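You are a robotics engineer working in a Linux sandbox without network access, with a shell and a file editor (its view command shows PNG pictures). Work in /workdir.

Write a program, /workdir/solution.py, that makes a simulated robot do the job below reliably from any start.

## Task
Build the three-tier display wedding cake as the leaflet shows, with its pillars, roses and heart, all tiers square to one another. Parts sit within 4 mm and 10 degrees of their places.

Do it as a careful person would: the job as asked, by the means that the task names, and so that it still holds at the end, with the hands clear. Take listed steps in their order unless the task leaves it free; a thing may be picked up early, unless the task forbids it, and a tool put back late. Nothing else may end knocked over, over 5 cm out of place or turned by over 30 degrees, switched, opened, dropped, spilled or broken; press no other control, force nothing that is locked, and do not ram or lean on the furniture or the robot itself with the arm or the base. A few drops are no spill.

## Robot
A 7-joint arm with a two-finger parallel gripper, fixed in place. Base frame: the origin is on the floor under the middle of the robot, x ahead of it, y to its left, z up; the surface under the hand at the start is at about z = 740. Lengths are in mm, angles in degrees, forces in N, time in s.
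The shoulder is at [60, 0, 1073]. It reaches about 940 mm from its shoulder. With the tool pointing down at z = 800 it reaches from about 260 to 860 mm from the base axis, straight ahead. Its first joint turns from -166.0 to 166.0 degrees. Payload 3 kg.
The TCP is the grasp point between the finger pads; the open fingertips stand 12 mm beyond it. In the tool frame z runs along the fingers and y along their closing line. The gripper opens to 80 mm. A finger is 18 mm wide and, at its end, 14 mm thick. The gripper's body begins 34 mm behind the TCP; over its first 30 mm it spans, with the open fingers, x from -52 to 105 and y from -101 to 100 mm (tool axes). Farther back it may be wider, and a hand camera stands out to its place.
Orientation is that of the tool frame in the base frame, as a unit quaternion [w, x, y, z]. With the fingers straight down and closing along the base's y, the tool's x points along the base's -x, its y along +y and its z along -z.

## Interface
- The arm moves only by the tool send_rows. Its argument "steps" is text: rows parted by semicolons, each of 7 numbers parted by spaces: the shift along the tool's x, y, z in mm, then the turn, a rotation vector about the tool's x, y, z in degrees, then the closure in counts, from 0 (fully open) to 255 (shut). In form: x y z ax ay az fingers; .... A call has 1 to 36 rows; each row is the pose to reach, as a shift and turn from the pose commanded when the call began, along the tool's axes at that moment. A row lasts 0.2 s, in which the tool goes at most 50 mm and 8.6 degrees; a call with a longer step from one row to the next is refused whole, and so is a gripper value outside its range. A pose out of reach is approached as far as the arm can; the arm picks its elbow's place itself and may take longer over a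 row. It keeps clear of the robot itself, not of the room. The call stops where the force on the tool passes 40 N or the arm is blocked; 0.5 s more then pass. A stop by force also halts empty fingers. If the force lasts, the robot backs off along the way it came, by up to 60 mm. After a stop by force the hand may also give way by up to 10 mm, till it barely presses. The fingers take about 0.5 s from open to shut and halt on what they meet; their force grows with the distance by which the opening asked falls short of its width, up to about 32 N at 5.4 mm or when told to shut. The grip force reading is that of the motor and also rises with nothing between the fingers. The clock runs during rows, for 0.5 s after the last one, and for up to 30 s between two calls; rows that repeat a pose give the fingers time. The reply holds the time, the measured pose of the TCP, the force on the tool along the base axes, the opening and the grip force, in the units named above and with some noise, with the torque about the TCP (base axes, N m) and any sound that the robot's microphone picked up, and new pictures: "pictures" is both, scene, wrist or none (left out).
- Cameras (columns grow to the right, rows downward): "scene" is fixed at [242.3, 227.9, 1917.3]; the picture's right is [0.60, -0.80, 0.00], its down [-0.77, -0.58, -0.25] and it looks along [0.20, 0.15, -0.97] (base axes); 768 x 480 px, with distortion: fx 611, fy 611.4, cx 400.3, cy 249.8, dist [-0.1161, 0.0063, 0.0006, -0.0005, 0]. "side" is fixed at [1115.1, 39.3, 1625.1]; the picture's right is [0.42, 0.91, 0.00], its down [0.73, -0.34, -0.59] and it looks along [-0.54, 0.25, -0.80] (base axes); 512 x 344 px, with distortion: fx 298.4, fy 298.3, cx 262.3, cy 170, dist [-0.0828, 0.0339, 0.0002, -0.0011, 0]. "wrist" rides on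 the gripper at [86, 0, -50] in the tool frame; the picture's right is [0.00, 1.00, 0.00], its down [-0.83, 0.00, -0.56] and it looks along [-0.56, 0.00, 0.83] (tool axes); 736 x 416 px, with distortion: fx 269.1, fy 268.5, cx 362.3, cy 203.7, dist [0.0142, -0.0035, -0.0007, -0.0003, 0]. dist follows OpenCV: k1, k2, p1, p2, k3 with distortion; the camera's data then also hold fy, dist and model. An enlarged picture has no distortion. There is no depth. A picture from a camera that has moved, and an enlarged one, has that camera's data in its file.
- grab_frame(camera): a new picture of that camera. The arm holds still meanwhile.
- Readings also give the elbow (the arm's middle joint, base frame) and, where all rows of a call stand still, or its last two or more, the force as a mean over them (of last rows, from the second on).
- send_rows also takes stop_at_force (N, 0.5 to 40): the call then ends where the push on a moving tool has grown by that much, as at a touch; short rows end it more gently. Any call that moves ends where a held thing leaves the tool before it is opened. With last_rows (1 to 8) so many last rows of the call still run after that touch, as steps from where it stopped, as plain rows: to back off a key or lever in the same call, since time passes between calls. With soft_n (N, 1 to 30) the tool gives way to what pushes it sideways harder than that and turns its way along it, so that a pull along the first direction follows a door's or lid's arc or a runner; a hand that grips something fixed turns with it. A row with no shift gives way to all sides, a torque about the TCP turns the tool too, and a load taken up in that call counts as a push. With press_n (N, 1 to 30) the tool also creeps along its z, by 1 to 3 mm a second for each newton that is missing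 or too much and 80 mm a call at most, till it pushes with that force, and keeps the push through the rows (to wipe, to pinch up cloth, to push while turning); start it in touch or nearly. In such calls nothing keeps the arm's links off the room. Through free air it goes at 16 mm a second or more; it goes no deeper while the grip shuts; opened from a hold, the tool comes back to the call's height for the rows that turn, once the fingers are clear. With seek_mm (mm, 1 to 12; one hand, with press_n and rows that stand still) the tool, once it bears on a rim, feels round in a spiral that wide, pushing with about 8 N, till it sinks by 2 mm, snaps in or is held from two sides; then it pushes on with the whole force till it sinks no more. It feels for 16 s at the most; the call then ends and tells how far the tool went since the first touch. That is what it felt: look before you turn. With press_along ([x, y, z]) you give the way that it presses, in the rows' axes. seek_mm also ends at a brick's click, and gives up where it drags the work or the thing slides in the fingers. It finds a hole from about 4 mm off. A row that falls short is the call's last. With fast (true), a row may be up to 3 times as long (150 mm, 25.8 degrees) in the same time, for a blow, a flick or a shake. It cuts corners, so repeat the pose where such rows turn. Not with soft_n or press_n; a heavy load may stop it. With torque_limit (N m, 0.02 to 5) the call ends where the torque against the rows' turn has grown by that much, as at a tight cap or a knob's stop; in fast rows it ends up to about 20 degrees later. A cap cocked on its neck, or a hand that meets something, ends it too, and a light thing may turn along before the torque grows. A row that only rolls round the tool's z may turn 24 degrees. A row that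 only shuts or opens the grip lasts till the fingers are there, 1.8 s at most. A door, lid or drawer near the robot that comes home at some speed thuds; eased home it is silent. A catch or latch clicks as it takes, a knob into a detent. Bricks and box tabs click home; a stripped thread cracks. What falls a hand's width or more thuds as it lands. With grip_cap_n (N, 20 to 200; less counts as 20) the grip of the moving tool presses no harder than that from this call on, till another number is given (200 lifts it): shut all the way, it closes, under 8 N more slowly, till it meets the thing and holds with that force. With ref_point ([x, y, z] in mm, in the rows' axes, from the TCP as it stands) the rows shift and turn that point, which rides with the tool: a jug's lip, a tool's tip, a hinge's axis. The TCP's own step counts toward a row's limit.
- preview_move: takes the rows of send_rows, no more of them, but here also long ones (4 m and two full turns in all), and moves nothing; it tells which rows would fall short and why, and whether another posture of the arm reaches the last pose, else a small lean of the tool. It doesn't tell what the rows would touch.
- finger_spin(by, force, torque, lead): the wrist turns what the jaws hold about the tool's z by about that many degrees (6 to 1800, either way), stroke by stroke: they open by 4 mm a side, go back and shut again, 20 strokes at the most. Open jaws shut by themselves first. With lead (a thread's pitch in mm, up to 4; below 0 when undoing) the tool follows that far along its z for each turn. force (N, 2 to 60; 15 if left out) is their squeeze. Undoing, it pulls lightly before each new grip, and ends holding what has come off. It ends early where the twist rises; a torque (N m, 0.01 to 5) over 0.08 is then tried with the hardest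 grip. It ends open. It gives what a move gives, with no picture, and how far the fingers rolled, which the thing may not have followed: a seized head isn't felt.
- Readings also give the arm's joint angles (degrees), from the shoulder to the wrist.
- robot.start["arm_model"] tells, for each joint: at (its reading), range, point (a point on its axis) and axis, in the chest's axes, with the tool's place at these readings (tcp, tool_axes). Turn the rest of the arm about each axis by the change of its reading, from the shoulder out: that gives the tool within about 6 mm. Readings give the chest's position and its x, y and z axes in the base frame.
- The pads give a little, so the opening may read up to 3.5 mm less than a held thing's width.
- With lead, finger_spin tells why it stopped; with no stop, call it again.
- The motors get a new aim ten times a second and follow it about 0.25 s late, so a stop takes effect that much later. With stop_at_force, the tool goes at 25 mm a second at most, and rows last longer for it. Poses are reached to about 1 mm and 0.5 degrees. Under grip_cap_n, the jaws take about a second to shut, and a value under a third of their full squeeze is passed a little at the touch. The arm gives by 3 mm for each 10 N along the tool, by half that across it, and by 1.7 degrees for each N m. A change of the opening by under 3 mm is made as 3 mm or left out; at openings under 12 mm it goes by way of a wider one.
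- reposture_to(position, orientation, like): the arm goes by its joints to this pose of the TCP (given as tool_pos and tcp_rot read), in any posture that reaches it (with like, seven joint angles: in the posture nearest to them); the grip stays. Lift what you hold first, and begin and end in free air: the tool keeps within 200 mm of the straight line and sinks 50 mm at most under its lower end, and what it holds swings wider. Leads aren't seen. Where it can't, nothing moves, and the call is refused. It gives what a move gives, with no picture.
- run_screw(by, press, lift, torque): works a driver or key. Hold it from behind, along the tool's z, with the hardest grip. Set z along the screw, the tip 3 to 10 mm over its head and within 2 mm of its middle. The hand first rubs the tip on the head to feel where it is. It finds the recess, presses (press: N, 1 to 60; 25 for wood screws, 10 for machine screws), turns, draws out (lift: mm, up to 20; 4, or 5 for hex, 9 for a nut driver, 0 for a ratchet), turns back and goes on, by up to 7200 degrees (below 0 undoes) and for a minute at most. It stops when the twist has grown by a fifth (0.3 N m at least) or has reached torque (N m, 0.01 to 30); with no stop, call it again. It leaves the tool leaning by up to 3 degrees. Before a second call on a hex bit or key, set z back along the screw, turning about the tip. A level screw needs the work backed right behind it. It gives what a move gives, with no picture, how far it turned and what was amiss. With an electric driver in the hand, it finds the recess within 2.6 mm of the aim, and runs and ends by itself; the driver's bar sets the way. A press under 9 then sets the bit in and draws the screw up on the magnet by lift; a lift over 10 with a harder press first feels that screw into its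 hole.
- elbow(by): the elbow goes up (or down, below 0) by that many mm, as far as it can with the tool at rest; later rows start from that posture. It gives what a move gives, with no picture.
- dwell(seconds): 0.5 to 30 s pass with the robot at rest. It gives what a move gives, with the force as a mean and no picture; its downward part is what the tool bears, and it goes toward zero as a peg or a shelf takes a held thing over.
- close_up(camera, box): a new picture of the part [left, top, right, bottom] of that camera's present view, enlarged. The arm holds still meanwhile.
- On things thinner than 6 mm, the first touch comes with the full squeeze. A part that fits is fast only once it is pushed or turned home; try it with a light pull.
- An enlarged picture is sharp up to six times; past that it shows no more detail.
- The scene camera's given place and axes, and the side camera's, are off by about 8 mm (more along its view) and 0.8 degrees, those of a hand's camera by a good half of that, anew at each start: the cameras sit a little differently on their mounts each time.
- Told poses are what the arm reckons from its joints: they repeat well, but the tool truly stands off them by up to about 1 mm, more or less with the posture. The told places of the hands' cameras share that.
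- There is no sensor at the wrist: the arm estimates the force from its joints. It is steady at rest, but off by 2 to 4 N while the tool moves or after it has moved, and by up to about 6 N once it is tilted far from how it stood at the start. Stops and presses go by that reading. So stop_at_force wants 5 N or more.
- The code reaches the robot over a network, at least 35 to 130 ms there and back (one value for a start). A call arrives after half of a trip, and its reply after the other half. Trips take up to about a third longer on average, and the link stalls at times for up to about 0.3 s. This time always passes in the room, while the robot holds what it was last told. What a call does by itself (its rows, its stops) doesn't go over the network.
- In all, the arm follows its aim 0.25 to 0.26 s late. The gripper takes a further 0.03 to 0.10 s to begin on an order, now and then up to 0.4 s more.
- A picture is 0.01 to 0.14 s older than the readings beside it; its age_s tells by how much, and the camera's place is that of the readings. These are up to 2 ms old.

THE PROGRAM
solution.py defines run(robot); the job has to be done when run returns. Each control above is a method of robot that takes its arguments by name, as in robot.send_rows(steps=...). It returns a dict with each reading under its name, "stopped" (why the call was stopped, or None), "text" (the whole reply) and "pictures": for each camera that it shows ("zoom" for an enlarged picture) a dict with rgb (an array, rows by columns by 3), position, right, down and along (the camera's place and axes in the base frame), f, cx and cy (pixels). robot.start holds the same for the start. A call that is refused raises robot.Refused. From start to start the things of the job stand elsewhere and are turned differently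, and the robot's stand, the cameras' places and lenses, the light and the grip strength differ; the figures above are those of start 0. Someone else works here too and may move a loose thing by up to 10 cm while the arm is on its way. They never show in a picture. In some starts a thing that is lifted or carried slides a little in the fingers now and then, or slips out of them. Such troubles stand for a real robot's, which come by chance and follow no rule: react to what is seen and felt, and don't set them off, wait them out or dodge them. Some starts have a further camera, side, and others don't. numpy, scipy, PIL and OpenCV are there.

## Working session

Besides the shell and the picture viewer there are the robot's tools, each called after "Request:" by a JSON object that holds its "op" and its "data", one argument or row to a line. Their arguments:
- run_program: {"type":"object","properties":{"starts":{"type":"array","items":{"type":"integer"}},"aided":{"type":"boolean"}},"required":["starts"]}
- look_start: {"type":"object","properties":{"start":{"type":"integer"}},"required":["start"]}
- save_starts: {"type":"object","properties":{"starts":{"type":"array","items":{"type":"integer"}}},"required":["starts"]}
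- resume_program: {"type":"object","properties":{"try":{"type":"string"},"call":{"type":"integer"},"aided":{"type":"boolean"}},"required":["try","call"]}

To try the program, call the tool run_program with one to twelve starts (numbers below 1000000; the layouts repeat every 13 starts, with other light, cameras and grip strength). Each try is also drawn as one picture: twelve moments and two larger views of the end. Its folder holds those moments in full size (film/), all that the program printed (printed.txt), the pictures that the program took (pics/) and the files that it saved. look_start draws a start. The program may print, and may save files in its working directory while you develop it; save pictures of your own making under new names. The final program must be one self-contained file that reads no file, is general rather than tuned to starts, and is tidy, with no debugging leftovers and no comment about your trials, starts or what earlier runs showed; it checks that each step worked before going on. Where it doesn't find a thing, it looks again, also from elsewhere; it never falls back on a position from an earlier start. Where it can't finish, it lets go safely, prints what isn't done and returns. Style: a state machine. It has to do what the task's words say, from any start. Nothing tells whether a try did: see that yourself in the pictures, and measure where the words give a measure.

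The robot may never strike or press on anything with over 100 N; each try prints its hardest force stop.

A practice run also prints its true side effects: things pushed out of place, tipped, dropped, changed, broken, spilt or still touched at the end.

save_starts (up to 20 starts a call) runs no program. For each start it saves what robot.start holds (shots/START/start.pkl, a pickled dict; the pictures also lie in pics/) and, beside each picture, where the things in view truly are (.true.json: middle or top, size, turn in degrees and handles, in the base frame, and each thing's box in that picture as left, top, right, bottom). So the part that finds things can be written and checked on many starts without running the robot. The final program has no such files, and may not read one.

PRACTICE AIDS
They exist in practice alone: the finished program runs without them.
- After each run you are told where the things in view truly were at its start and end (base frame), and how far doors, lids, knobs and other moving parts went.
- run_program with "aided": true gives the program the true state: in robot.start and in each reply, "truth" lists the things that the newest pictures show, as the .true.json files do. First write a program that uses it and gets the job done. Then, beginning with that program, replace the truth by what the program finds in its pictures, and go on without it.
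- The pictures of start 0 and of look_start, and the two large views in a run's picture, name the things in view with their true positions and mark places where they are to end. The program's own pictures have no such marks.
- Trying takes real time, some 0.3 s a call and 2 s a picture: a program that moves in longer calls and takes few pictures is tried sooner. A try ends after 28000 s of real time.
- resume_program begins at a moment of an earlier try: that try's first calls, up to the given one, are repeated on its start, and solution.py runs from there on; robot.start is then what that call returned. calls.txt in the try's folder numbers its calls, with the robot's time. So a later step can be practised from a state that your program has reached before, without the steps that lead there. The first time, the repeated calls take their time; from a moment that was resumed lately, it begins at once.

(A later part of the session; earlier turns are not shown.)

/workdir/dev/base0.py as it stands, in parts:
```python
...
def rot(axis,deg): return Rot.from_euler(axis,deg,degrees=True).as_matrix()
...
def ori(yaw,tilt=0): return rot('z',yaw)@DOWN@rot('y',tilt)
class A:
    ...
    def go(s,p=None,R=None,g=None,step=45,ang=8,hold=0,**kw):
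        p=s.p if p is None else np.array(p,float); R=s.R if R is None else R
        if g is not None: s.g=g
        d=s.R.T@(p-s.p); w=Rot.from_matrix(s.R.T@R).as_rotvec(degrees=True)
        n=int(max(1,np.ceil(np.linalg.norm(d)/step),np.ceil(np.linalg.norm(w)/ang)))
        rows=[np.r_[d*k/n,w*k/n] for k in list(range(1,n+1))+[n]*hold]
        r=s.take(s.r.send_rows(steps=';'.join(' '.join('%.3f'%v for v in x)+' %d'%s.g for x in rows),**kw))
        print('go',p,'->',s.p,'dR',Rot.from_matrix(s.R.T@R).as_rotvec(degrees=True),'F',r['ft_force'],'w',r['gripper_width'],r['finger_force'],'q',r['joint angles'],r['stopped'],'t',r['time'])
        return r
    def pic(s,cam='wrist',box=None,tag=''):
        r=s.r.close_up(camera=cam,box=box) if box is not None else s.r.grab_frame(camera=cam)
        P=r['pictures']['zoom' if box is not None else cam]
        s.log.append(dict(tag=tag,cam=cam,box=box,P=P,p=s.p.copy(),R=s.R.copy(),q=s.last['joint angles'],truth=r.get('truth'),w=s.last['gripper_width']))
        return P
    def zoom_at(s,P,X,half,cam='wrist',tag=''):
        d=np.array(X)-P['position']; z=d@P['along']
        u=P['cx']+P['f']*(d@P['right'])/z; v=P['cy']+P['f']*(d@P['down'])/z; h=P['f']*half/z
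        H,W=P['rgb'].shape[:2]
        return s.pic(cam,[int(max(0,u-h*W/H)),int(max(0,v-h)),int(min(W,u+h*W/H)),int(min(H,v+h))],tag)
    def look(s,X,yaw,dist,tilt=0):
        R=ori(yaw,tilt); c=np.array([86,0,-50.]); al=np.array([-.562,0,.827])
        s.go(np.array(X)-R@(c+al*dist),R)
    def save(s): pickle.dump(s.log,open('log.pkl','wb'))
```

View /workdir/v/m1.png

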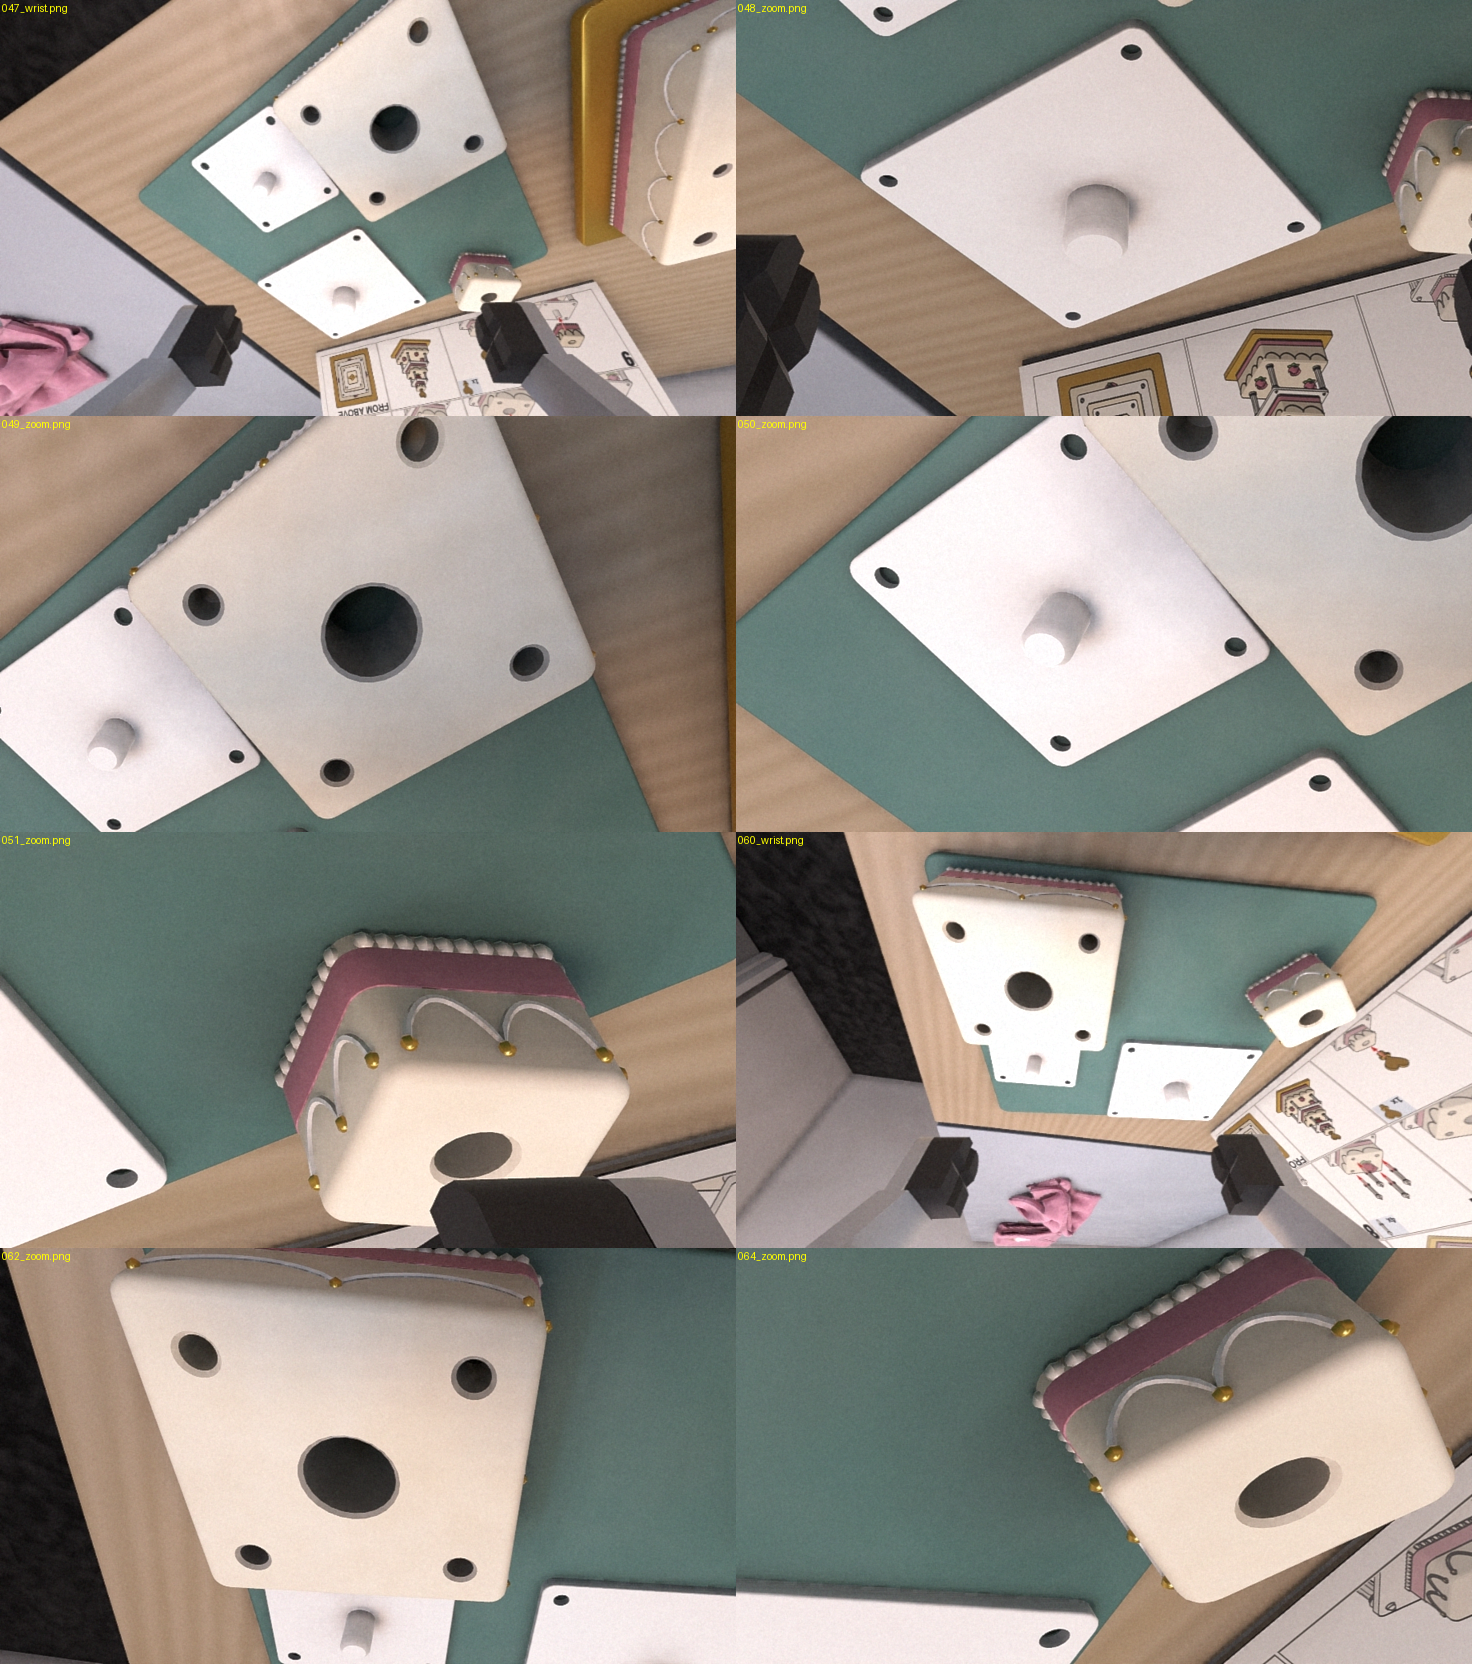

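```bash
cd /workdir; cat > dev/e2.py <<'E'
def run(robot):
    import builtins
    a=A(robot)
    T={}
    def upd(tr):
        for t in tr or []: T[(t['name'],tuple(t['centre']))]=t
    upd(robot.start['truth'])
    C=[np.array(t['centre']) for t in T.values() if t['name']=='bottom tier'][0]; C[2]=814
    u=np.array([1,1,0])/2**.5; v=np.array([-1,1,0])/2**.5
    a.go([a.p[0],a.p[1],1120],ori(0))
    for dv in (-330,0,300):
        a.look(C+v*dv-u*30,45,400,25); a.pic(tag='over'); upd(a.log[-1]['truth'])
        a.pic('scene',tag='scene')
    for yaw,tilt,dist in [(45,30,230),(-35,10,230),(45,-15,250),(125,10,230),(195,0,230)]:
        a.look(C,yaw,dist,tilt); a.go(hold=1); P=a.pic(tag='cake'); a.zoom_at(P,C,115,tag='cakez')
    a.look(C,110,300,10)
    K=np.mean([t['centre'] for t in T.values() if 'pillar' in t['name']],0)-u*64
    a.look(K,45,280,25); P=a.pic(tag='rack'); a.zoom_at(P,K,170,tag='rackz')
    for t in list(T.values()):
        if t['name']=='small sugar rose' and (t['tilt']>0 or t['foot_top_z'][0]!=752):
            X=np.array(t['centre'])
            for yaw,tilt in [(45,30),(15,0),(85,0)]:
                a.look(X,yaw,240,tilt); P=a.pic(tag='tmp'); a.log.pop(); a.zoom_at(P,X,45,tag='rose'); a.log[-1]['thing']=t
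    a.look(C,45,330,25)
    a.look(C-v*350,20,300,20); a.pic(tag='mat')
    a.log.append(dict(tag='truth',T=list(T.values())))
    a.save()
    print('\n'*3+'.'*3000)
E
sed -i "s/^        print('go'/        if r['stopped'] or np.linalg.norm(s.p-p)>4: print('go'/" dev/base0.py
sed -i "s/print('\\\\n'\*3+'.'\*3000)/pass/" dev/e2.py
cat dev/base0.py dev/e2.py > solution.py
```

```text
(no output)
```

Request:
{"op": "run_program", "data": {
  "starts": [0,1,4,6,7,11,12],
  "aided": true
}}

```text
start 0: the program ran to its end; ended at 58 s after 64 calls; force stops 0; side effects: none; picture: runs/004_start0/film.png
truly, at the start (base frame, mm): bottom tier middle [491.0, 400.0, 777.0], turned -45.0 degrees; small sugar rose middle [51.0, 635.0, 761.0], turned 63.0 degrees; long pillar middle [251.0, 714.0, 795.0], turned -43.0 degrees; short pillar middle [207.0, 668.0, 790.0], turned -43.0 degrees; small sugar rose middle [345.0, 456.0, 756.0], turned -134.0 degrees; long pillar middle [297.0, 670.0, 795.0], turned -43.0 degrees; short pillar middle [253.0, 624.0, 790.0], turned -43.0 degrees; small sugar rose middle [212.0, 487.0, 773.0], turned -43.0 degrees; long pillar middle [344.0, 626.0, 795.0], turned -43.0 degrees; short pillar middle [300.0, 580.0, 790.0], turned -43.0 degrees; small sugar rose middle [348.0, 347.0, 754.0], turned 46.0 degrees; long pillar middle [390.0, 582.0, 795.0], turned -43.0 degrees; short pillar middle [346.0, 536.0, 790.0], turned -43.0 degrees; large separator plate middle [829.0, 172.0, 763.0], turned -35.0 degrees; middle tier middle [595.0, 135.0, 773.0], turned -35.0 degrees; large sugar rose middle [200.0, 586.0, 779.0], turned -43.0 degrees
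truly, at the end (base frame, mm): bottom tier middle [491.0, 400.0, 777.0], turned -45.0 degrees; small sugar rose middle [51.0, 635.0, 761.0], turned 63.0 degrees; long pillar middle [251.0, 714.0, 795.0], turned -43.0 degrees; short pillar middle [207.0, 668.0, 790.0], turned -43.0 degrees; small sugar rose middle [345.0, 456.0, 756.0], turned -134.0 degrees; long pillar middle [297.0, 670.0, 795.0], turned -43.0 degrees; short pillar middle [253.0, 624.0, 790.0], turned -43.0 degrees; small sugar rose middle [212.0, 487.0, 773.0], turned -43.0 degrees; long pillar middle [344.0, 626.0, 795.0], turned -43.0 degrees; short pillar middle [300.0, 580.0, 790.0], turned -43.0 degrees; small sugar rose middle [348.0, 347.0, 754.0], turned 46.0 degrees; long pillar middle [390.0, 582.0, 795.0], turned -43.0 degrees; short pillar middle [346.0, 536.0, 790.0], turned -43.0 degrees; large separator plate middle [829.0, 172.0, 763.0], turned -35.0 degrees; middle tier middle [595.0, 135.0, 773.0], turned -35.0 degrees; large sugar rose middle [200.0, 586.0, 779.0], turned -43.0 degrees

start 1: the program ran to its end; ended at 64 s after 73 calls; force stops 2, the hardest at 41 N; side effects: none; picture: runs/004_start1/film.png
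truly, at the start (base frame, mm): bottom tier middle [491.0, 314.0, 777.0], turned -46.0 degrees; small sugar rose middle [100.0, 498.0, 773.0], turned 69.0 degrees; long pillar middle [269.0, 652.0, 795.0], turned -45.0 degrees; short pillar middle [223.0, 607.0, 790.0], turned -45.0 degrees; small sugar rose middle [73.0, 636.0, 757.0], turned 66.0 degrees; long pillar middle [314.0, 607.0, 795.0], turned -45.0 degrees; short pillar middle [269.0, 561.0, 790.0], turned -45.0 degrees; small sugar rose middle [123.0, 396.0, 761.0], turned -42.0 degrees; long pillar middle [359.0, 561.0, 795.0], turned -45.0 degrees; short pillar middle [314.0, 516.0, 790.0], turned -45.0 degrees; small sugar rose middle [272.0, 333.0, 773.0], turned -100.0 degrees; long pillar middle [404.0, 516.0, 795.0], turned -45.0 degrees; short pillar middle [359.0, 471.0, 790.0], turned -45.0 degrees; large separator plate middle [804.0, 83.0, 763.0], turned -42.0 degrees; middle tier middle [590.0, 97.0, 773.0], turned -36.0 degrees; large sugar rose middle [214.0, 525.0, 779.0], turned -45.0 degrees
truly, at the end (base frame, mm): bottom tier middle [491.0, 314.0, 777.0], turned -46.0 degrees; small sugar rose middle [100.0, 498.0, 773.0], turned 69.0 degrees; long pillar middle [269.0, 652.0, 795.0], turned -45.0 degrees; short pillar middle [223.0, 607.0, 790.0], turned -45.0 degrees; small sugar rose middle [73.0, 636.0, 757.0], turned 66.0 degrees; long pillar middle [314.0, 607.0, 795.0], turned -45.0 degrees; short pillar middle [269.0, 561.0, 790.0], turned -45.0 degrees; small sugar rose middle [123.0, 396.0, 761.0], turned -42.0 degrees; long pillar middle [359.0, 561.0, 795.0], turned -45.0 degrees; short pillar middle [314.0, 516.0, 790.0], turned -45.0 degrees; small sugar rose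 middle [272.0, 333.0, 773.0], turned -100.0 degrees; long pillar middle [404.0, 516.0, 795.0], turned -45.0 degrees; short pillar middle [359.0, 471.0, 790.0], turned -45.0 degrees; large separator plate middle [804.0, 83.0, 763.0], turned -42.0 degrees; middle tier middle [590.0, 97.0, 773.0], turned -36.0 degrees; large sugar rose middle [214.0, 525.0, 779.0], turned -45.0 degrees
go [ 95.56 658.56 910.03] -> [ 97.  640.5 910.8] dR [-1.16  2.41  2.98] F [-1.1, -1.6, -0.1] w 79.9 0.0 q [83.5, 40.4, -1.8, 81.1, 16.5, 82.3, 28.0] stopped in row 7: the force on the tool passed its limit at 40 N (the readings are from after the stop); the commanded pose is now the measured one t 41.4
go [ 25.79 623.35 905.48] -> [ 52.7 620.  907. ] dR [ 2.3  -5.13 -6.38] F [3.2, -2.2, 2.1] w 79.9 0.1 q [98.2, 23.8, -9.0, 112.1, 13.1, 43.8, 72.0] stopped in row 6: the force on the tool passed its limit at 41 N (the readings are from after the stop); the commanded pose is now the measured one t 43.5

start 4: the program ran to its end; ended at 55 s after 55 calls; force stops 0; side effects: none; picture: runs/004_start4/film.png
truly, at the start (base frame, mm): bottom tier middle [563.0, 482.0, 777.0], turned -45.0 degrees; small sugar rose middle [143.0, 589.0, 761.0], turned -89.0 degrees; long pillar middle [339.0, 793.0, 795.0], turned -45.0 degrees; short pillar middle [294.0, 748.0, 790.0], turned -45.0 degrees; small sugar rose middle [249.0, 612.0, 773.0], turned -45.0 degrees; long pillar middle [385.0, 748.0, 795.0], turned -45.0 degrees; short pillar middle [339.0, 703.0, 790.0], turned -45.0 degrees; small sugar rose middle [294.0, 567.0, 773.0], turned -45.0 degrees; long pillar middle [430.0, 703.0, 795.0], turned -45.0 degrees; short pillar middle [385.0, 658.0, 790.0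], turned -45.0 degrees; small sugar rose middle [382.0, 435.0, 761.0], turned 150.0 degrees; long pillar middle [475.0, 658.0, 795.0], turned -45.0 degrees; short pillar middle [430.0, 612.0, 790.0], turned -45.0 degrees; large separator plate middle [896.0, 197.0, 763.0], turned -60.0 degrees; middle tier middle [631.0, 215.0, 773.0], turned -2.0 degrees; large sugar rose middle [285.0, 667.0, 779.0], turned -45.0 degrees
truly, at the end (base frame, mm): bottom tier middle [563.0, 482.0, 777.0], turned -45.0 degrees; small sugar rose middle [143.0, 589.0, 761.0], turned -89.0 degrees; long pillar middle [339.0, 793.0, 795.0], turned -45.0 degrees; short pillar middle [294.0, 748.0, 790.0], turned -45.0 degrees; small sugar rose middle [249.0, 612.0, 773.0], turned -45.0 degrees; long pillar middle [385.0, 748.0, 795.0], turned -45.0 degrees; short pillar middle [339.0, 703.0, 790.0], turned -45.0 degrees; small sugar rose middle [294.0, 567.0, 773.0], turned -45.0 degrees; long pillar middle [430.0, 703.0, 795.0], turned -45.0 degrees; short pillar middle [385.0, 658.0, 790.0], turned -45.0 degrees; small sugar rose middle [382.0, 435.0, 761.0], turned 150.0 degrees; long pillar middle [475.0, 658.0, 795.0], turned -45.0 degrees; short pillar middle [430.0, 612.0, 790.0], turned -45.0 degrees; large separator plate middle [896.0, 197.0, 763.0], turned -60.0 degrees; middle tier middle [631.0, 215.0, 773.0], turned -2.0 degrees; large sugar rose middle [285.0, 667.0, 779.0], turned -45.0 degrees
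go [ 770.09  222.4  1127.15] -> [ 688.9  239.3 1125.6] dR [ 1.04  2.6  -5.12] F [-0.1, -1.6, -1.1] w 79.9 0.1 q [30.1, 54.0, -22.6, 26.6, 8.6, 121.4, -23.3] None t 5.2
go [ 536.75  455.75 1127.15] -> [ 541.7  445.6 1126.4] dR [-0.01  0.24  0.04] F [-2.6, -0.9, 1.2] w 79.9 0.2 q [47.2, 51.9, -12.7, 28.7, 8.1, 124.7, -4.8] None t 7.8
go [ 324.62  667.88 1127.15] -> [ 478.4  507.6 1125.1] dR [-0.01  0.24  0.04] F [-1.0, -2.8, -0.8] w 79.9 0.1 q [52.4, 53.2, -9.3, 26.2, 9.3, 125.5, 4.0] None t 9.7
go [586.08 505.08 957.06] -> [ 488.8  505.1 1107.7] dR [-0.06  4.84 -0.08] F [-1.2, 0.8, -1.3] w 79.9 0.1 q [51.7, 55.0, -9.5, 25.6, 9.1, 124.8, 3.1] None t 10.9
go [347.9  666.15 987.21] -> [385.9 626.2 992.1] dR [-3.3   2.15 10.53] F [-1.1, -0.2, -0.7] w 79.9 0.0 q [63.3, 67.3, -9.0, 20.7, 11.3, 114.9, 4.7] None t 34.8
go [ 565.87  484.87 1058.06] -> [ 554.3  478.1 1050.3] dR [-0.57  1.63  2.31] F [-1.0, -0.3, -1.1] w 79.9 0.1 q [51.5, 56.7, -20.9, 33.0, 14.8, 115.3, -7.7] None t 53.3
go [ 801.22  231.14 1028.4 ] -> [ 630.   399.9 1042.9] dR [-6.64 -2.09 17.34] F [-2.6, -0.6, 0.0] w 79.9 0.0 q [41.1, 60.3, -19.7, 27.1, 14.4, 115.9, -7.1] None t 54.9

start 6: the program ran to its end; ended at 53 s after 55 calls; force stops 0; side effects: none; picture: runs/004_start6/film.png
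truly, at the start (base frame, mm): bottom tier middle [359.0, 471.0, 777.0], turned -48.0 degrees; small sugar rose middle [-8.0, 658.0, 773.0], turned -45.0 degrees; long pillar middle [127.0, 793.0, 795.0], turned -45.0 degrees; short pillar middle [82.0, 748.0, 790.0], turned -45.0 degrees; small sugar rose middle [37.0, 612.0, 773.0], turned -45.0 degrees; long pillar middle [173.0, 748.0, 795.0], turned -45.0 degrees; short pillar middle [127.0, 703.0, 790.0], turned -45.0 degrees; small sugar rose middle [204.0, 522.0, 756.0], turned -137.0 degrees; long pillar middle [218.0, 703.0, 795.0], turned -45.0 degrees; short pillar middle [173.0, 658.0, 790.0], turned -45.0 degrees; small sugar rose middle [270.0, 592.0, 753.0], turned -151.0 degrees; long pillar middle [263.0, 658.0, 795.0], turned -45.0 degrees; short pillar middle [218.0, 612.0, 790.0], turned -45.0 degrees; large separator plate middle [673.0, 221.0, 763.0], turned -150.0 degrees; middle tier middle [431.0, 210.0, 773.0], turned -51.0 degrees; large sugar rose middle [73.0, 667.0, 779.0], turned -45.0 degrees
truly, at the end (base frame, mm): bottom tier middle [359.0, 471.0, 777.0], turned -48.0 degrees; small sugar rose middle [-8.0, 658.0, 773.0], turned -45.0 degrees; long pillar middle [127.0, 793.0, 795.0], turned -45.0 degrees; short pillar middle [82.0, 748.0, 790.0], turned -45.0 degrees; small sugar rose middle [37.0, 612.0, 773.0], turned -45.0 degrees; long pillar middle [173.0, 748.0, 795.0], turned -45.0 degrees; short pillar middle [127.0, 703.0, 790.0], turned -45.0 degrees; small sugar rose middle [204.0, 522.0, 756.0], turned -137.0 degrees; long pillar middle [218.0, 703.0, 795.0], turned -45.0 degrees; short pillar middle [173.0, 658.0, 790.0], turned -45.0 degrees; small sugar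 rose middle [270.0, 592.0, 753.0], turned -151.0 degrees; long pillar middle [263.0, 658.0, 795.0], turned -45.0 degrees; short pillar middle [218.0, 612.0, 790.0], turned -45.0 degrees; large separator plate middle [673.0, 221.0, 763.0], turned -150.0 degrees; middle tier middle [431.0, 210.0, 773.0], turned -51.0 degrees; large sugar rose middle [73.0, 667.0, 779.0], turned -45.0 degrees

start 7: the program ran to its end; ended at 51 s after 55 calls; force stops 1, the hardest at 40 N; side effects: none; picture: runs/004_start7/film.png
truly, at the start (base frame, mm): bottom tier middle [456.0, 435.0, 777.0], turned -45.0 degrees; small sugar rose middle [105.0, 634.0, 773.0], turned -46.0 degrees; long pillar middle [242.0, 768.0, 795.0], turned -46.0 degrees; short pillar middle [196.0, 723.0, 790.0], turned -46.0 degrees; small sugar rose middle [150.0, 588.0, 773.0], turned -46.0 degrees; long pillar middle [287.0, 722.0, 795.0], turned -46.0 degrees; short pillar middle [241.0, 677.0, 790.0], turned -46.0 degrees; small sugar rose middle [81.0, 785.0, 757.0], turned 51.0 degrees; long pillar middle [332.0, 676.0, 795.0], turned -46.0 degrees; short pillar middle [286.0, 632.0, 790.0], turned -46.0 degrees; small sugar rose middle [274.0, 456.0, 756.0], turned -134.0 degrees; long pillar middle [376.0, 631.0, 795.0], turned -46.0 degrees; short pillar middle [331.0, 586.0, 790.0], turned -46.0 degrees; large separator plate middle [803.0, 202.0, 763.0], turned -44.0 degrees; middle tier middle [540.0, 217.0, 773.0], turned -72.0 degrees; large sugar rose middle [186.0, 642.0, 779.0], turned -46.0 degrees
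truly, at the end (base frame, mm): bottom tier middle [456.0, 435.0, 777.0], turned -45.0 degrees; small sugar rose middle [105.0, 634.0, 773.0], turned -46.0 degrees; long pillar middle [242.0, 768.0, 795.0], turned -46.0 degrees; short pillar middle [196.0, 723.0, 790.0], turned -46.0 degrees; small sugar rose middle [150.0, 588.0, 773.0], turned -46.0 degrees; long pillar middle [287.0, 722.0, 795.0], turned -46.0 degrees; short pillar middle [241.0, 677.0, 790.0], turned -46.0 degrees; small sugar rose middle [81.0, 785.0, 757.0], turned 51.0 degrees; long pillar middle [332.0, 676.0, 795.0], turned -46.0 degrees; short pillar middle [286.0, 632.0, 790.0], turned -46.0 degrees; small sugar rose middle [274.0, 456.0, 756.0], turned -134.0 degrees; long pillar middle [376.0, 631.0, 795.0], turned -46.0 degrees; short pillar middle [331.0, 586.0, 790.0], turned -46.0 degrees; large separator plate middle [803.0, 202.0, 763.0], turned -44.0 degrees; middle tier middle [540.0, 217.0, 773.0], turned -72.0 degrees; large sugar rose middle [186.0, 642.0, 779.0], turned -46.0 degrees
go [103.56 807.56 910.03] -> [194.3 701.  958.8] dR [0.05 3.14 0.24] F [2.2, -1.2, -3.3] w 80.1 0.1 q [70.9, 66.3, 13.4, 28.9, 2.5, 108.0, 33.9] None t 34.5
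go [ 33.79 772.35 905.48] -> [ 60.7 759.5 915.4] dR [-1.45 -4.82  4.94] F [1.6, -0.2, -2.8] w 80.1 0.0 q [84.0, 51.4, 8.1, 62.9, -2.3, 68.9, 70.2] stopped in row 6: the force on the tool passed its limit at 40 N (the readings are from after the stop); the commanded pose is now the measured one t 36.7

start 11: the program ran to its end; ended at 64 s after 64 calls; force stops 1, the hardest at 40 N; side effects: none; picture: runs/004_start11/film.png
truly, at the start (base frame, mm): bottom tier middle [483.0, 416.0, 777.0], turned -46.0 degrees; small sugar rose middle [112.0, 629.0, 772.0], turned -44.0 degrees; long pillar middle [282.0, 729.0, 795.0], turned -49.0 degrees; short pillar middle [234.0, 687.0, 790.0], turned -49.0 degrees; small sugar rose middle [180.0, 555.0, 773.0], turned -49.0 degrees; long pillar middle [325.0, 681.0, 795.0], turned -49.0 degrees; short pillar middle [277.0, 639.0, 790.0], turned -49.0 degrees; small sugar rose middle [131.0, 447.0, 762.0], turned -159.0 degrees; long pillar middle [367.0, 633.0, 795.0], turned -49.0 degrees; short pillar middle [319.0, 591.0, 790.0], turned -49.0 degrees; small sugar rose middle [146.0, 777.0, 756.0], turned 41.0 degrees; long pillar middle [409.0, 585.0, 795.0], turned -49.0 degrees; short pillar middle [361.0, 543.0, 790.0], turned -49.0 degrees; large separator plate middle [813.0, 149.0, 763.0], turned -46.0 degrees; middle tier middle [572.0, 122.0, 773.0], turned 14.0 degrees; large sugar rose middle [220.0, 607.0, 779.0], turned -49.0 degrees
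truly, at the end (base frame, mm): bottom tier middle [483.0, 416.0, 777.0], turned -46.0 degrees; small sugar rose middle [112.0, 629.0, 772.0], turned -44.0 degrees; long pillar middle [282.0, 729.0, 795.0], turned -49.0 degrees; short pillar middle [234.0, 687.0, 790.0], turned -49.0 degrees; small sugar rose middle [180.0, 555.0, 773.0], turned -49.0 degrees; long pillar middle [325.0, 681.0, 795.0], turned -49.0 degrees; short pillar middle [277.0, 639.0, 790.0], turned -49.0 degrees; small sugar rose middle [131.0, 447.0, 762.0], turned -159.0 degrees; long pillar middle [367.0, 633.0, 795.0], turned -49.0 degrees; short pillar middle [319.0, 591.0, 790.0], turned -49.0 degrees; small sugar rose middle [146.0, 777.0, 756.0], turned 41.0 degrees; long pillar middle [409.0, 585.0, 795.0], turned -49.0 degrees; short pillar middle [361.0, 543.0, 790.0], turned -49.0 degrees; large separator plate middle [813.0, 149.0, 763.0], turned -46.0 degrees; middle tier middle [572.0, 122.0, 773.0], turned 14.0 degrees; large sugar rose middle [220.0, 607.0, 779.0], turned -49.0 degrees
go [168.56 799.56 909.03] -> [162.4 720.1 910.4] dR [-1.88  5.75  7.57] F [0.1, -1.6, 0.4] w 80.1 0.2 q [77.3, 72.4, 3.7, 24.0, 8.9, 104.5, 26.9] None t 53.1
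go [ 98.79 764.35 904.48] -> [122.2 748.4 905.3] dR [-0.26 -5.94  9.28] F [1.5, -8.0, 0.1] w 80.1 0.1 q [83.5, 49.4, 0.9, 67.5, 4.9, 66.0, 57.7] stopped in row 6: the force on the tool passed its limit at 40 N (the readings are from after the stop); the commanded pose is now the measured one t 55.4

start 12: the program ran to its end; ended at 65 s after 64 calls; force stops 2, the hardest at 42 N; side effects: none; picture: runs/004_start12/film.png
truly, at the start (base frame, mm): bottom tier middle [519.0, 408.0, 777.0], turned 45.0 degrees; small sugar rose middle [262.0, 410.0, 773.0], turned 54.0 degrees; long pillar middle [281.0, 726.0, 795.0], turned -47.0 degrees; short pillar middle [234.0, 683.0, 790.0], turned -47.0 degrees; small sugar rose middle [183.0, 549.0, 773.0], turned -47.0 degrees; long pillar middle [324.0, 679.0, 795.0], turned -47.0 degrees; short pillar middle [277.0, 636.0, 790.0], turned -47.0 degrees; small sugar rose middle [52.0, 689.0, 757.0], turned 43.0 degrees; long pillar middle [367.0, 632.0, 795.0], turned -47.0 degrees; short pillar middle [320.0, 589.0, 790.0], turned -47.0 degrees; small sugar rose middle [359.0, 448.0, 761.0], turned 48.0 degrees; long pillar middle [411.0, 585.0, 795.0], turned -47.0 degrees; short pillar middle [364.0, 542.0, 790.0], turned -47.0 degrees; large separator plate middle [805.0, 151.0, 763.0], turned -45.0 degrees; middle tier middle [568.0, 154.0, 773.0], turned -45.0 degrees; large sugar rose middle [221.0, 602.0, 779.0], turned -47.0 degrees
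truly, at the end (base frame, mm): bottom tier middle [519.0, 408.0, 777.0], turned 45.0 degrees; small sugar rose middle [262.0, 410.0, 773.0], turned 54.0 degrees; long pillar middle [281.0, 726.0, 795.0], turned -47.0 degrees; short pillar middle [234.0, 683.0, 790.0], turned -47.0 degrees; small sugar rose middle [183.0, 549.0, 773.0], turned -47.0 degrees; long pillar middle [324.0, 679.0, 795.0], turned -47.0 degrees; short pillar middle [277.0, 636.0, 790.0], turned -47.0 degrees; small sugar rose middle [52.0, 689.0, 757.0], turned 43.0 degrees; long pillar middle [367.0, 632.0, 795.0], turned -47.0 degrees; short pillar middle [320.0, 589.0, 790.0], turned -47.0 degrees; small sugar rose middle [359.0, 448.0, 761.0], turned 48.0 degrees; long pillar middle [411.0, 585.0, 795.0], turned -47.0 degrees; short pillar middle [364.0, 542.0, 790.0], turned -47.0 degrees; large separator plate middle [805.0, 151.0, 763.0], turned -45.0 degrees; middle tier middle [568.0, 154.0, 773.0], turned -45.0 degrees; large sugar rose middle [221.0, 602.0, 779.0], turned -47.0 degrees
go [ 726.09  148.4  1127.15] -> [ 713.4  158.  1127.4] dR [ 0.13  0.47 -0.98] F [-1.2, 1.5, 1.3] w 80.0 0.0 q [24.3, 55.8, -25.1, 23.8, 6.4, 122.8, -35.5] None t 5.4
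go [ 74.56 711.56 910.03] -> [ 82.1 697.4 910.5] dR [-0.17  1.53  1.64] F [-1.8, 1.9, 0.6] w 80.0 0.0 q [88.8, 54.7, -10.2, 56.9, 24.5, 93.1, 30.5] stopped in row 9: the force on the tool passed its limit at 40 N (the readings are from after the stop); the commanded pose is now the measured one t 47.4
go [  4.79 676.35 905.48] -> [ 37.2 676.5 908. ] dR [ 1.77 -7.29 -3.61] F [-1.5, 2.6, -1.1] w 80.0 0.1 q [106.5, 34.3, -19.0, 96.1, 22.8, 53.2, 65.2] stopped in row 6: the force on the tool passed its limit at 42 N (the readings are from after the stop); the commanded pose is now the measured one t 49.4
go [ 47.74 640.31 905.48] -> [ 52.4 641.6 905.6] dR [-1.74 -0.82  2.41] F [-0.6, 1.9, 0.0] w 80.0 0.0 q [100.5, 28.0, -10.4, 105.2, 4.4, 48.2, 0.9] None t 52.2
go [ 757.22  157.14 1028.4 ] -> [ 748.4  165.  1027.7] dR [-0.42 -0.29  0.76] F [-0.1, -0.8, -0.7] w 80.0 0.1 q [19.8, 60.0, -17.9, 29.9, 11.7, 111.3, -10.5] None t 64.4
```

```bash
cd /workdir; ls runs
```

```text
002_start0
003_start0
004_start0
004_start1
004_start11
004_start12
004_start4
004_start6
004_start7
```

```bash
cd /workdir; cat > m2.py <<'E'
import pickle,numpy as np,cv2
rows=[]
for s in (0,1,4,6,7,11,12):
    L=pickle.load(open(f'runs/004_start{s}/log.pkl','rb'))
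    R=[e for e in L if e['tag']=='rose']
    for i in range(0,len(R),3):
        ims=[]
        for e in R[i:i+3]:
            im=e['P']['rgb'][:,160:576]; im=cv2.resize(im,(240,240),interpolation=cv2.INTER_AREA); ims.append(im)
        im=np.hstack(ims).copy(); t=R[i]['thing']
        cv2.putText(im,f"s{s} {t['centre']} tilt {t['tilt']} yaw {t['yaw']}",(2,14),0,0.5,(255,255,0),1)
        rows.append(im)
if len(rows)%2: rows.append(rows[0]*0)
g=[np.hstack(rows[i:i+2]) for i in range(0,len(rows),2)]
cv2.imwrite('v/m1.png',np.vstack(g[:5])[...,::-1]); cv2.imwrite('v/m2.png',np.vstack(g[5:])[...,::-1])
E
python3 m2.py
```

```text
(no output)
```

View /workdir/v/m1.png

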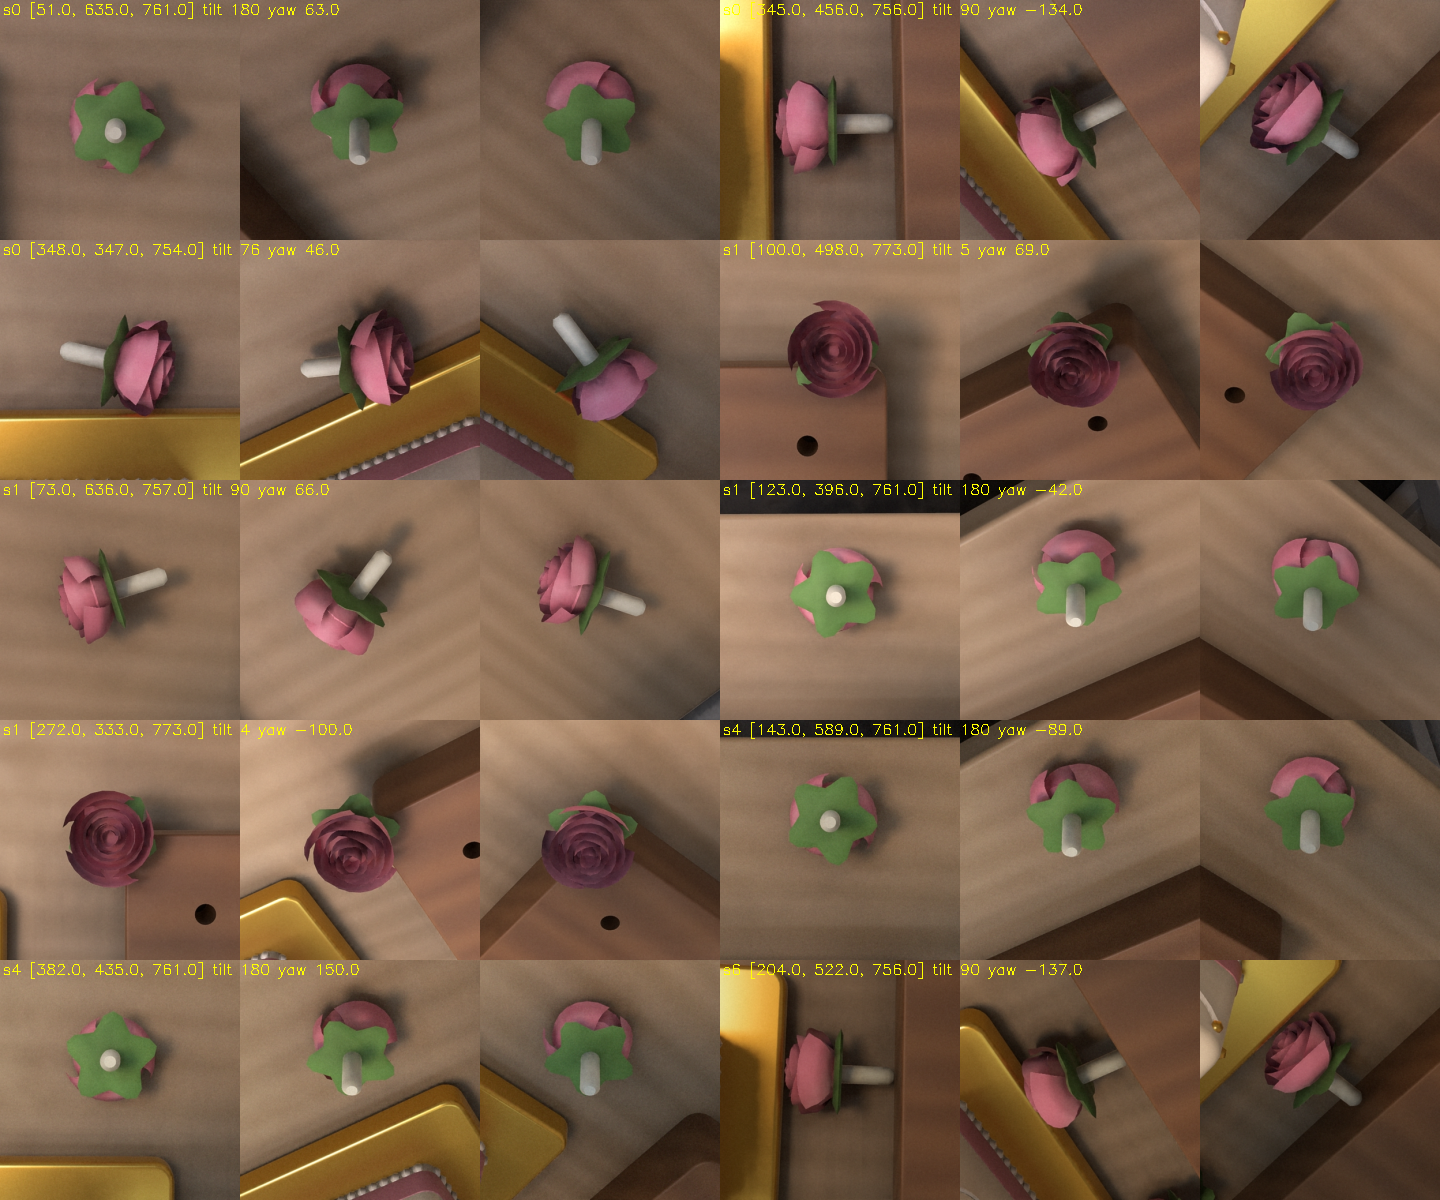

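View /workdir/v/m2.png

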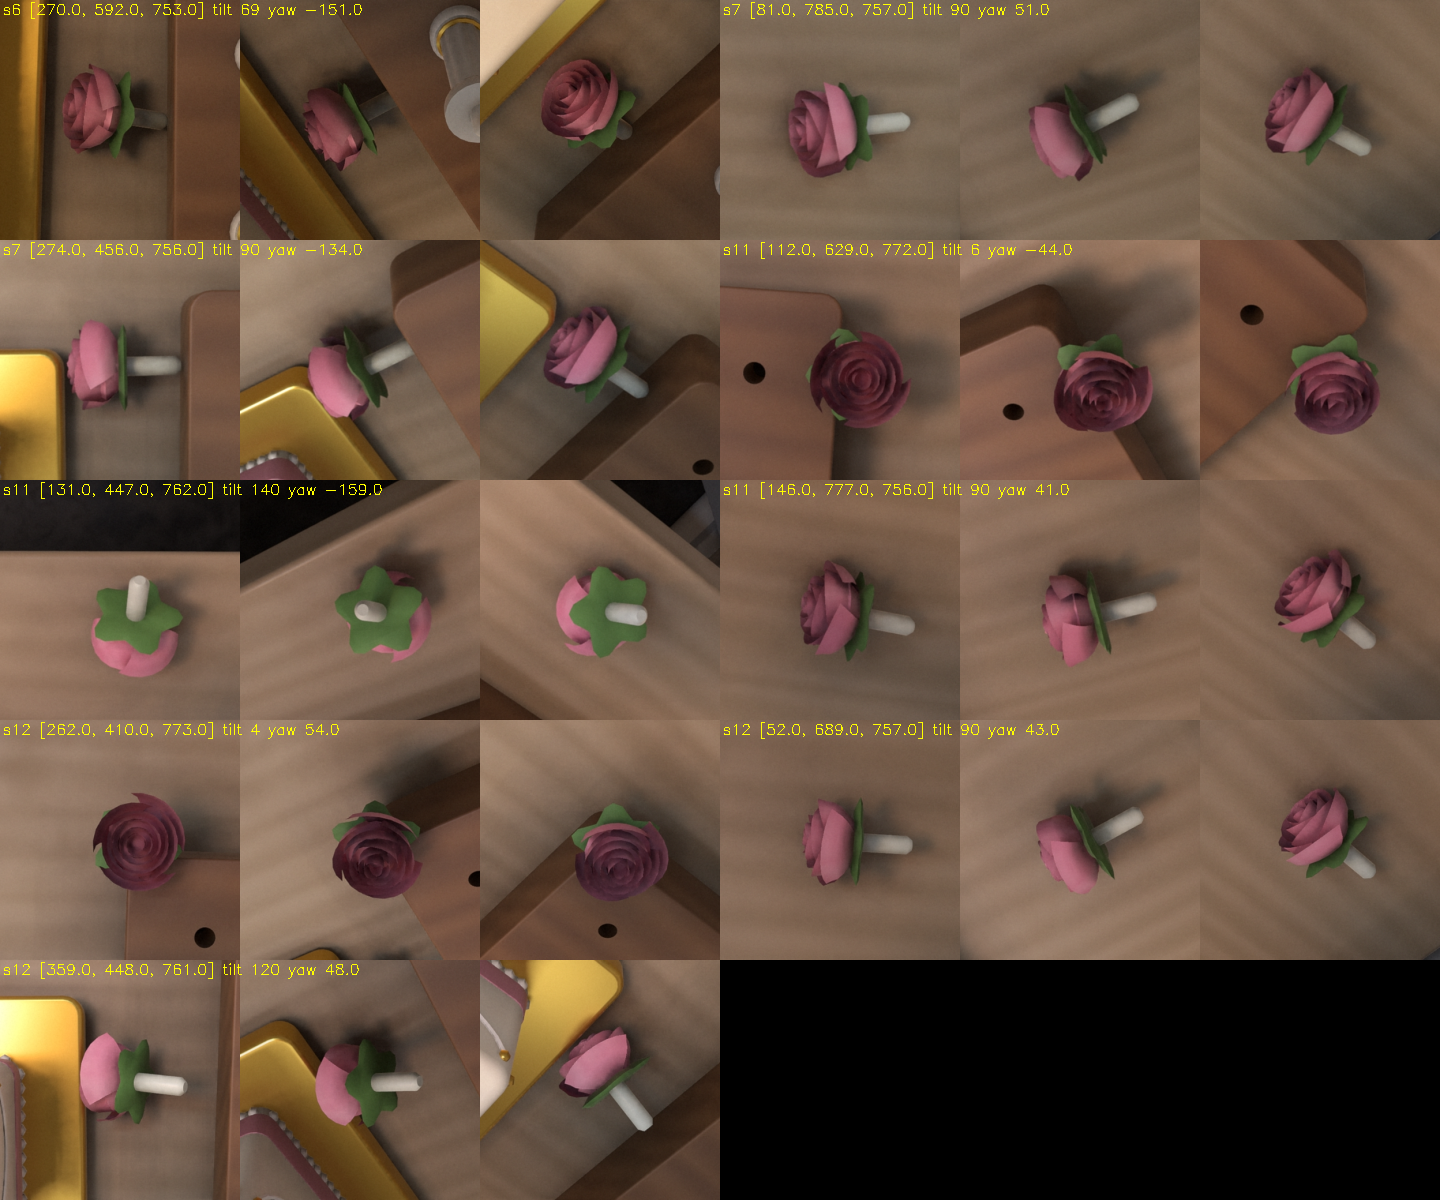

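```bash
cd /workdir; cat > dev/e3.py <<'E'
def run(robot):
    a=A(robot)
    S=robot.start['pictures']['scene']; D=robot.start['pictures']['side']
    def shots(tag):
        c=a.p-a.R[:,2]*60
        a.zoom_at(S,c,130,'scene',tag); a.zoom_at(D,c,130,'side',tag)
    a.go([480,300,1150],ori(30))
    shots('down')
    a.go(R=ori(120)); shots('down2')
    a.go(R=ori(30)); a.go([560,330,1150],ori(30,75)); shots('camdown')
    R=ori(30,80)
    a.go(R=R@rot('z',90)); shots('side')
    a.go(g=255,hold=4); shots('side')
    a.go(R=R); shots('camdown')
    a.go(R=R@rot('z',-90),g=0); shots('side')
    a.go(R=R@rot('z',-180)); shots('camup')
    a.save()
E
cat dev/base0.py dev/e3.py > solution.py
```

```text
(no output)
```

Request:
{"op": "run_program", "data": {
  "starts": [0]
}}

```text
start 0: the program ran to its end; ended at 18 s after 25 calls; force stops 0; side effects: none; picture: runs/005_start0/film.png
truly, at the start (base frame, mm): bottom tier middle [491.0, 400.0, 777.0], turned -45.0 degrees; small sugar rose middle [51.0, 635.0, 761.0], turned 63.0 degrees; long pillar middle [251.0, 714.0, 795.0], turned -43.0 degrees; short pillar middle [207.0, 668.0, 790.0], turned -43.0 degrees; small sugar rose middle [345.0, 456.0, 756.0], turned -134.0 degrees; long pillar middle [297.0, 670.0, 795.0], turned -43.0 degrees; short pillar middle [253.0, 624.0, 790.0], turned -43.0 degrees; small sugar rose middle [212.0, 487.0, 773.0], turned -43.0 degrees; long pillar middle [344.0, 626.0, 795.0], turned -43.0 degrees; short pillar middle [300.0, 580.0, 790.0], turned -43.0 degrees; small sugar rose middle [348.0, 347.0, 754.0], turned 46.0 degrees; long pillar middle [390.0, 582.0, 795.0], turned -43.0 degrees; short pillar middle [346.0, 536.0, 790.0],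 turned -43.0 degrees; large separator plate middle [829.0, 172.0, 763.0], turned -35.0 degrees; middle tier middle [595.0, 135.0, 773.0], turned -35.0 degrees; large sugar rose middle [200.0, 586.0, 779.0], turned -43.0 degrees
truly, at the end (base frame, mm): bottom tier middle [491.0, 400.0, 777.0], turned -45.0 degrees; small sugar rose middle [51.0, 635.0, 761.0], turned 63.0 degrees; long pillar middle [251.0, 714.0, 795.0], turned -43.0 degrees; short pillar middle [207.0, 668.0, 790.0], turned -43.0 degrees; small sugar rose middle [345.0, 456.0, 756.0], turned -134.0 degrees; long pillar middle [297.0, 670.0, 795.0], turned -43.0 degrees; short pillar middle [253.0, 624.0, 790.0], turned -43.0 degrees; small sugar rose middle [212.0, 487.0, 773.0], turned -43.0 degrees; long pillar middle [344.0, 626.0, 795.0], turned -43.0 degrees; short pillar middle [300.0, 580.0, 790.0], turned -43.0 degrees; small sugar rose middle [348.0, 347.0, 754.0], turned 46.0 degrees; long pillar middle [390.0, 582.0, 795.0], turned -43.0 degrees; short pillar middle [346.0, 536.0, 790.0], turned -43.0 degrees; large separator plate middle [829.0, 172.0, 763.0], turned -35.0 degrees; middle tier middle [595.0, 135.0, 773.0], turned -35.0 degrees; large sugar rose middle [200.0, 586.0, 779.0], turned -43.0 degrees
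go [ 560.  330. 1150.] -> [ 530.3  318.9 1149.4] dR [-0.21 27.36  0.18] F [0.6, -0.9, -1.3] w 80.0 0.1 q [33.3, 49.8, -0.9, 31.6, 4.1, 146.3, 4.5] None t 10.2
```

```bash
cd /workdir; cat > m3.py <<'E'
import pickle,numpy as np,cv2
L=pickle.load(open('runs/005_start0/log.pkl','rb'))
ims=[]
for e in L:
    if e['cam']!='scene': continue
    P=e['P']; im=P['rgb'].copy()
    def pr(X):
        d=e['p']+e['R']@np.array(X,float)-P['position']; z=d@P['along']
        return int(P['cx']+P['f']*(d@P['right'])/z),int(P['cy']+P['f']*(d@P['down'])/z)
    for ax,c in zip(np.eye(3),[(255,0,0),(0,255,0),(0,0,255)]): cv2.line(im,pr([0,0,0]),pr(ax*30),c,1)
    ims.append(im)
g=[np.hstack(ims[i:i+2]) for i in range(0,len(ims),2)]
cv2.imwrite('v/m1.png',np.vstack(g)[...,::-1])
E
python3 m3.py
```

```text
(no output)
```

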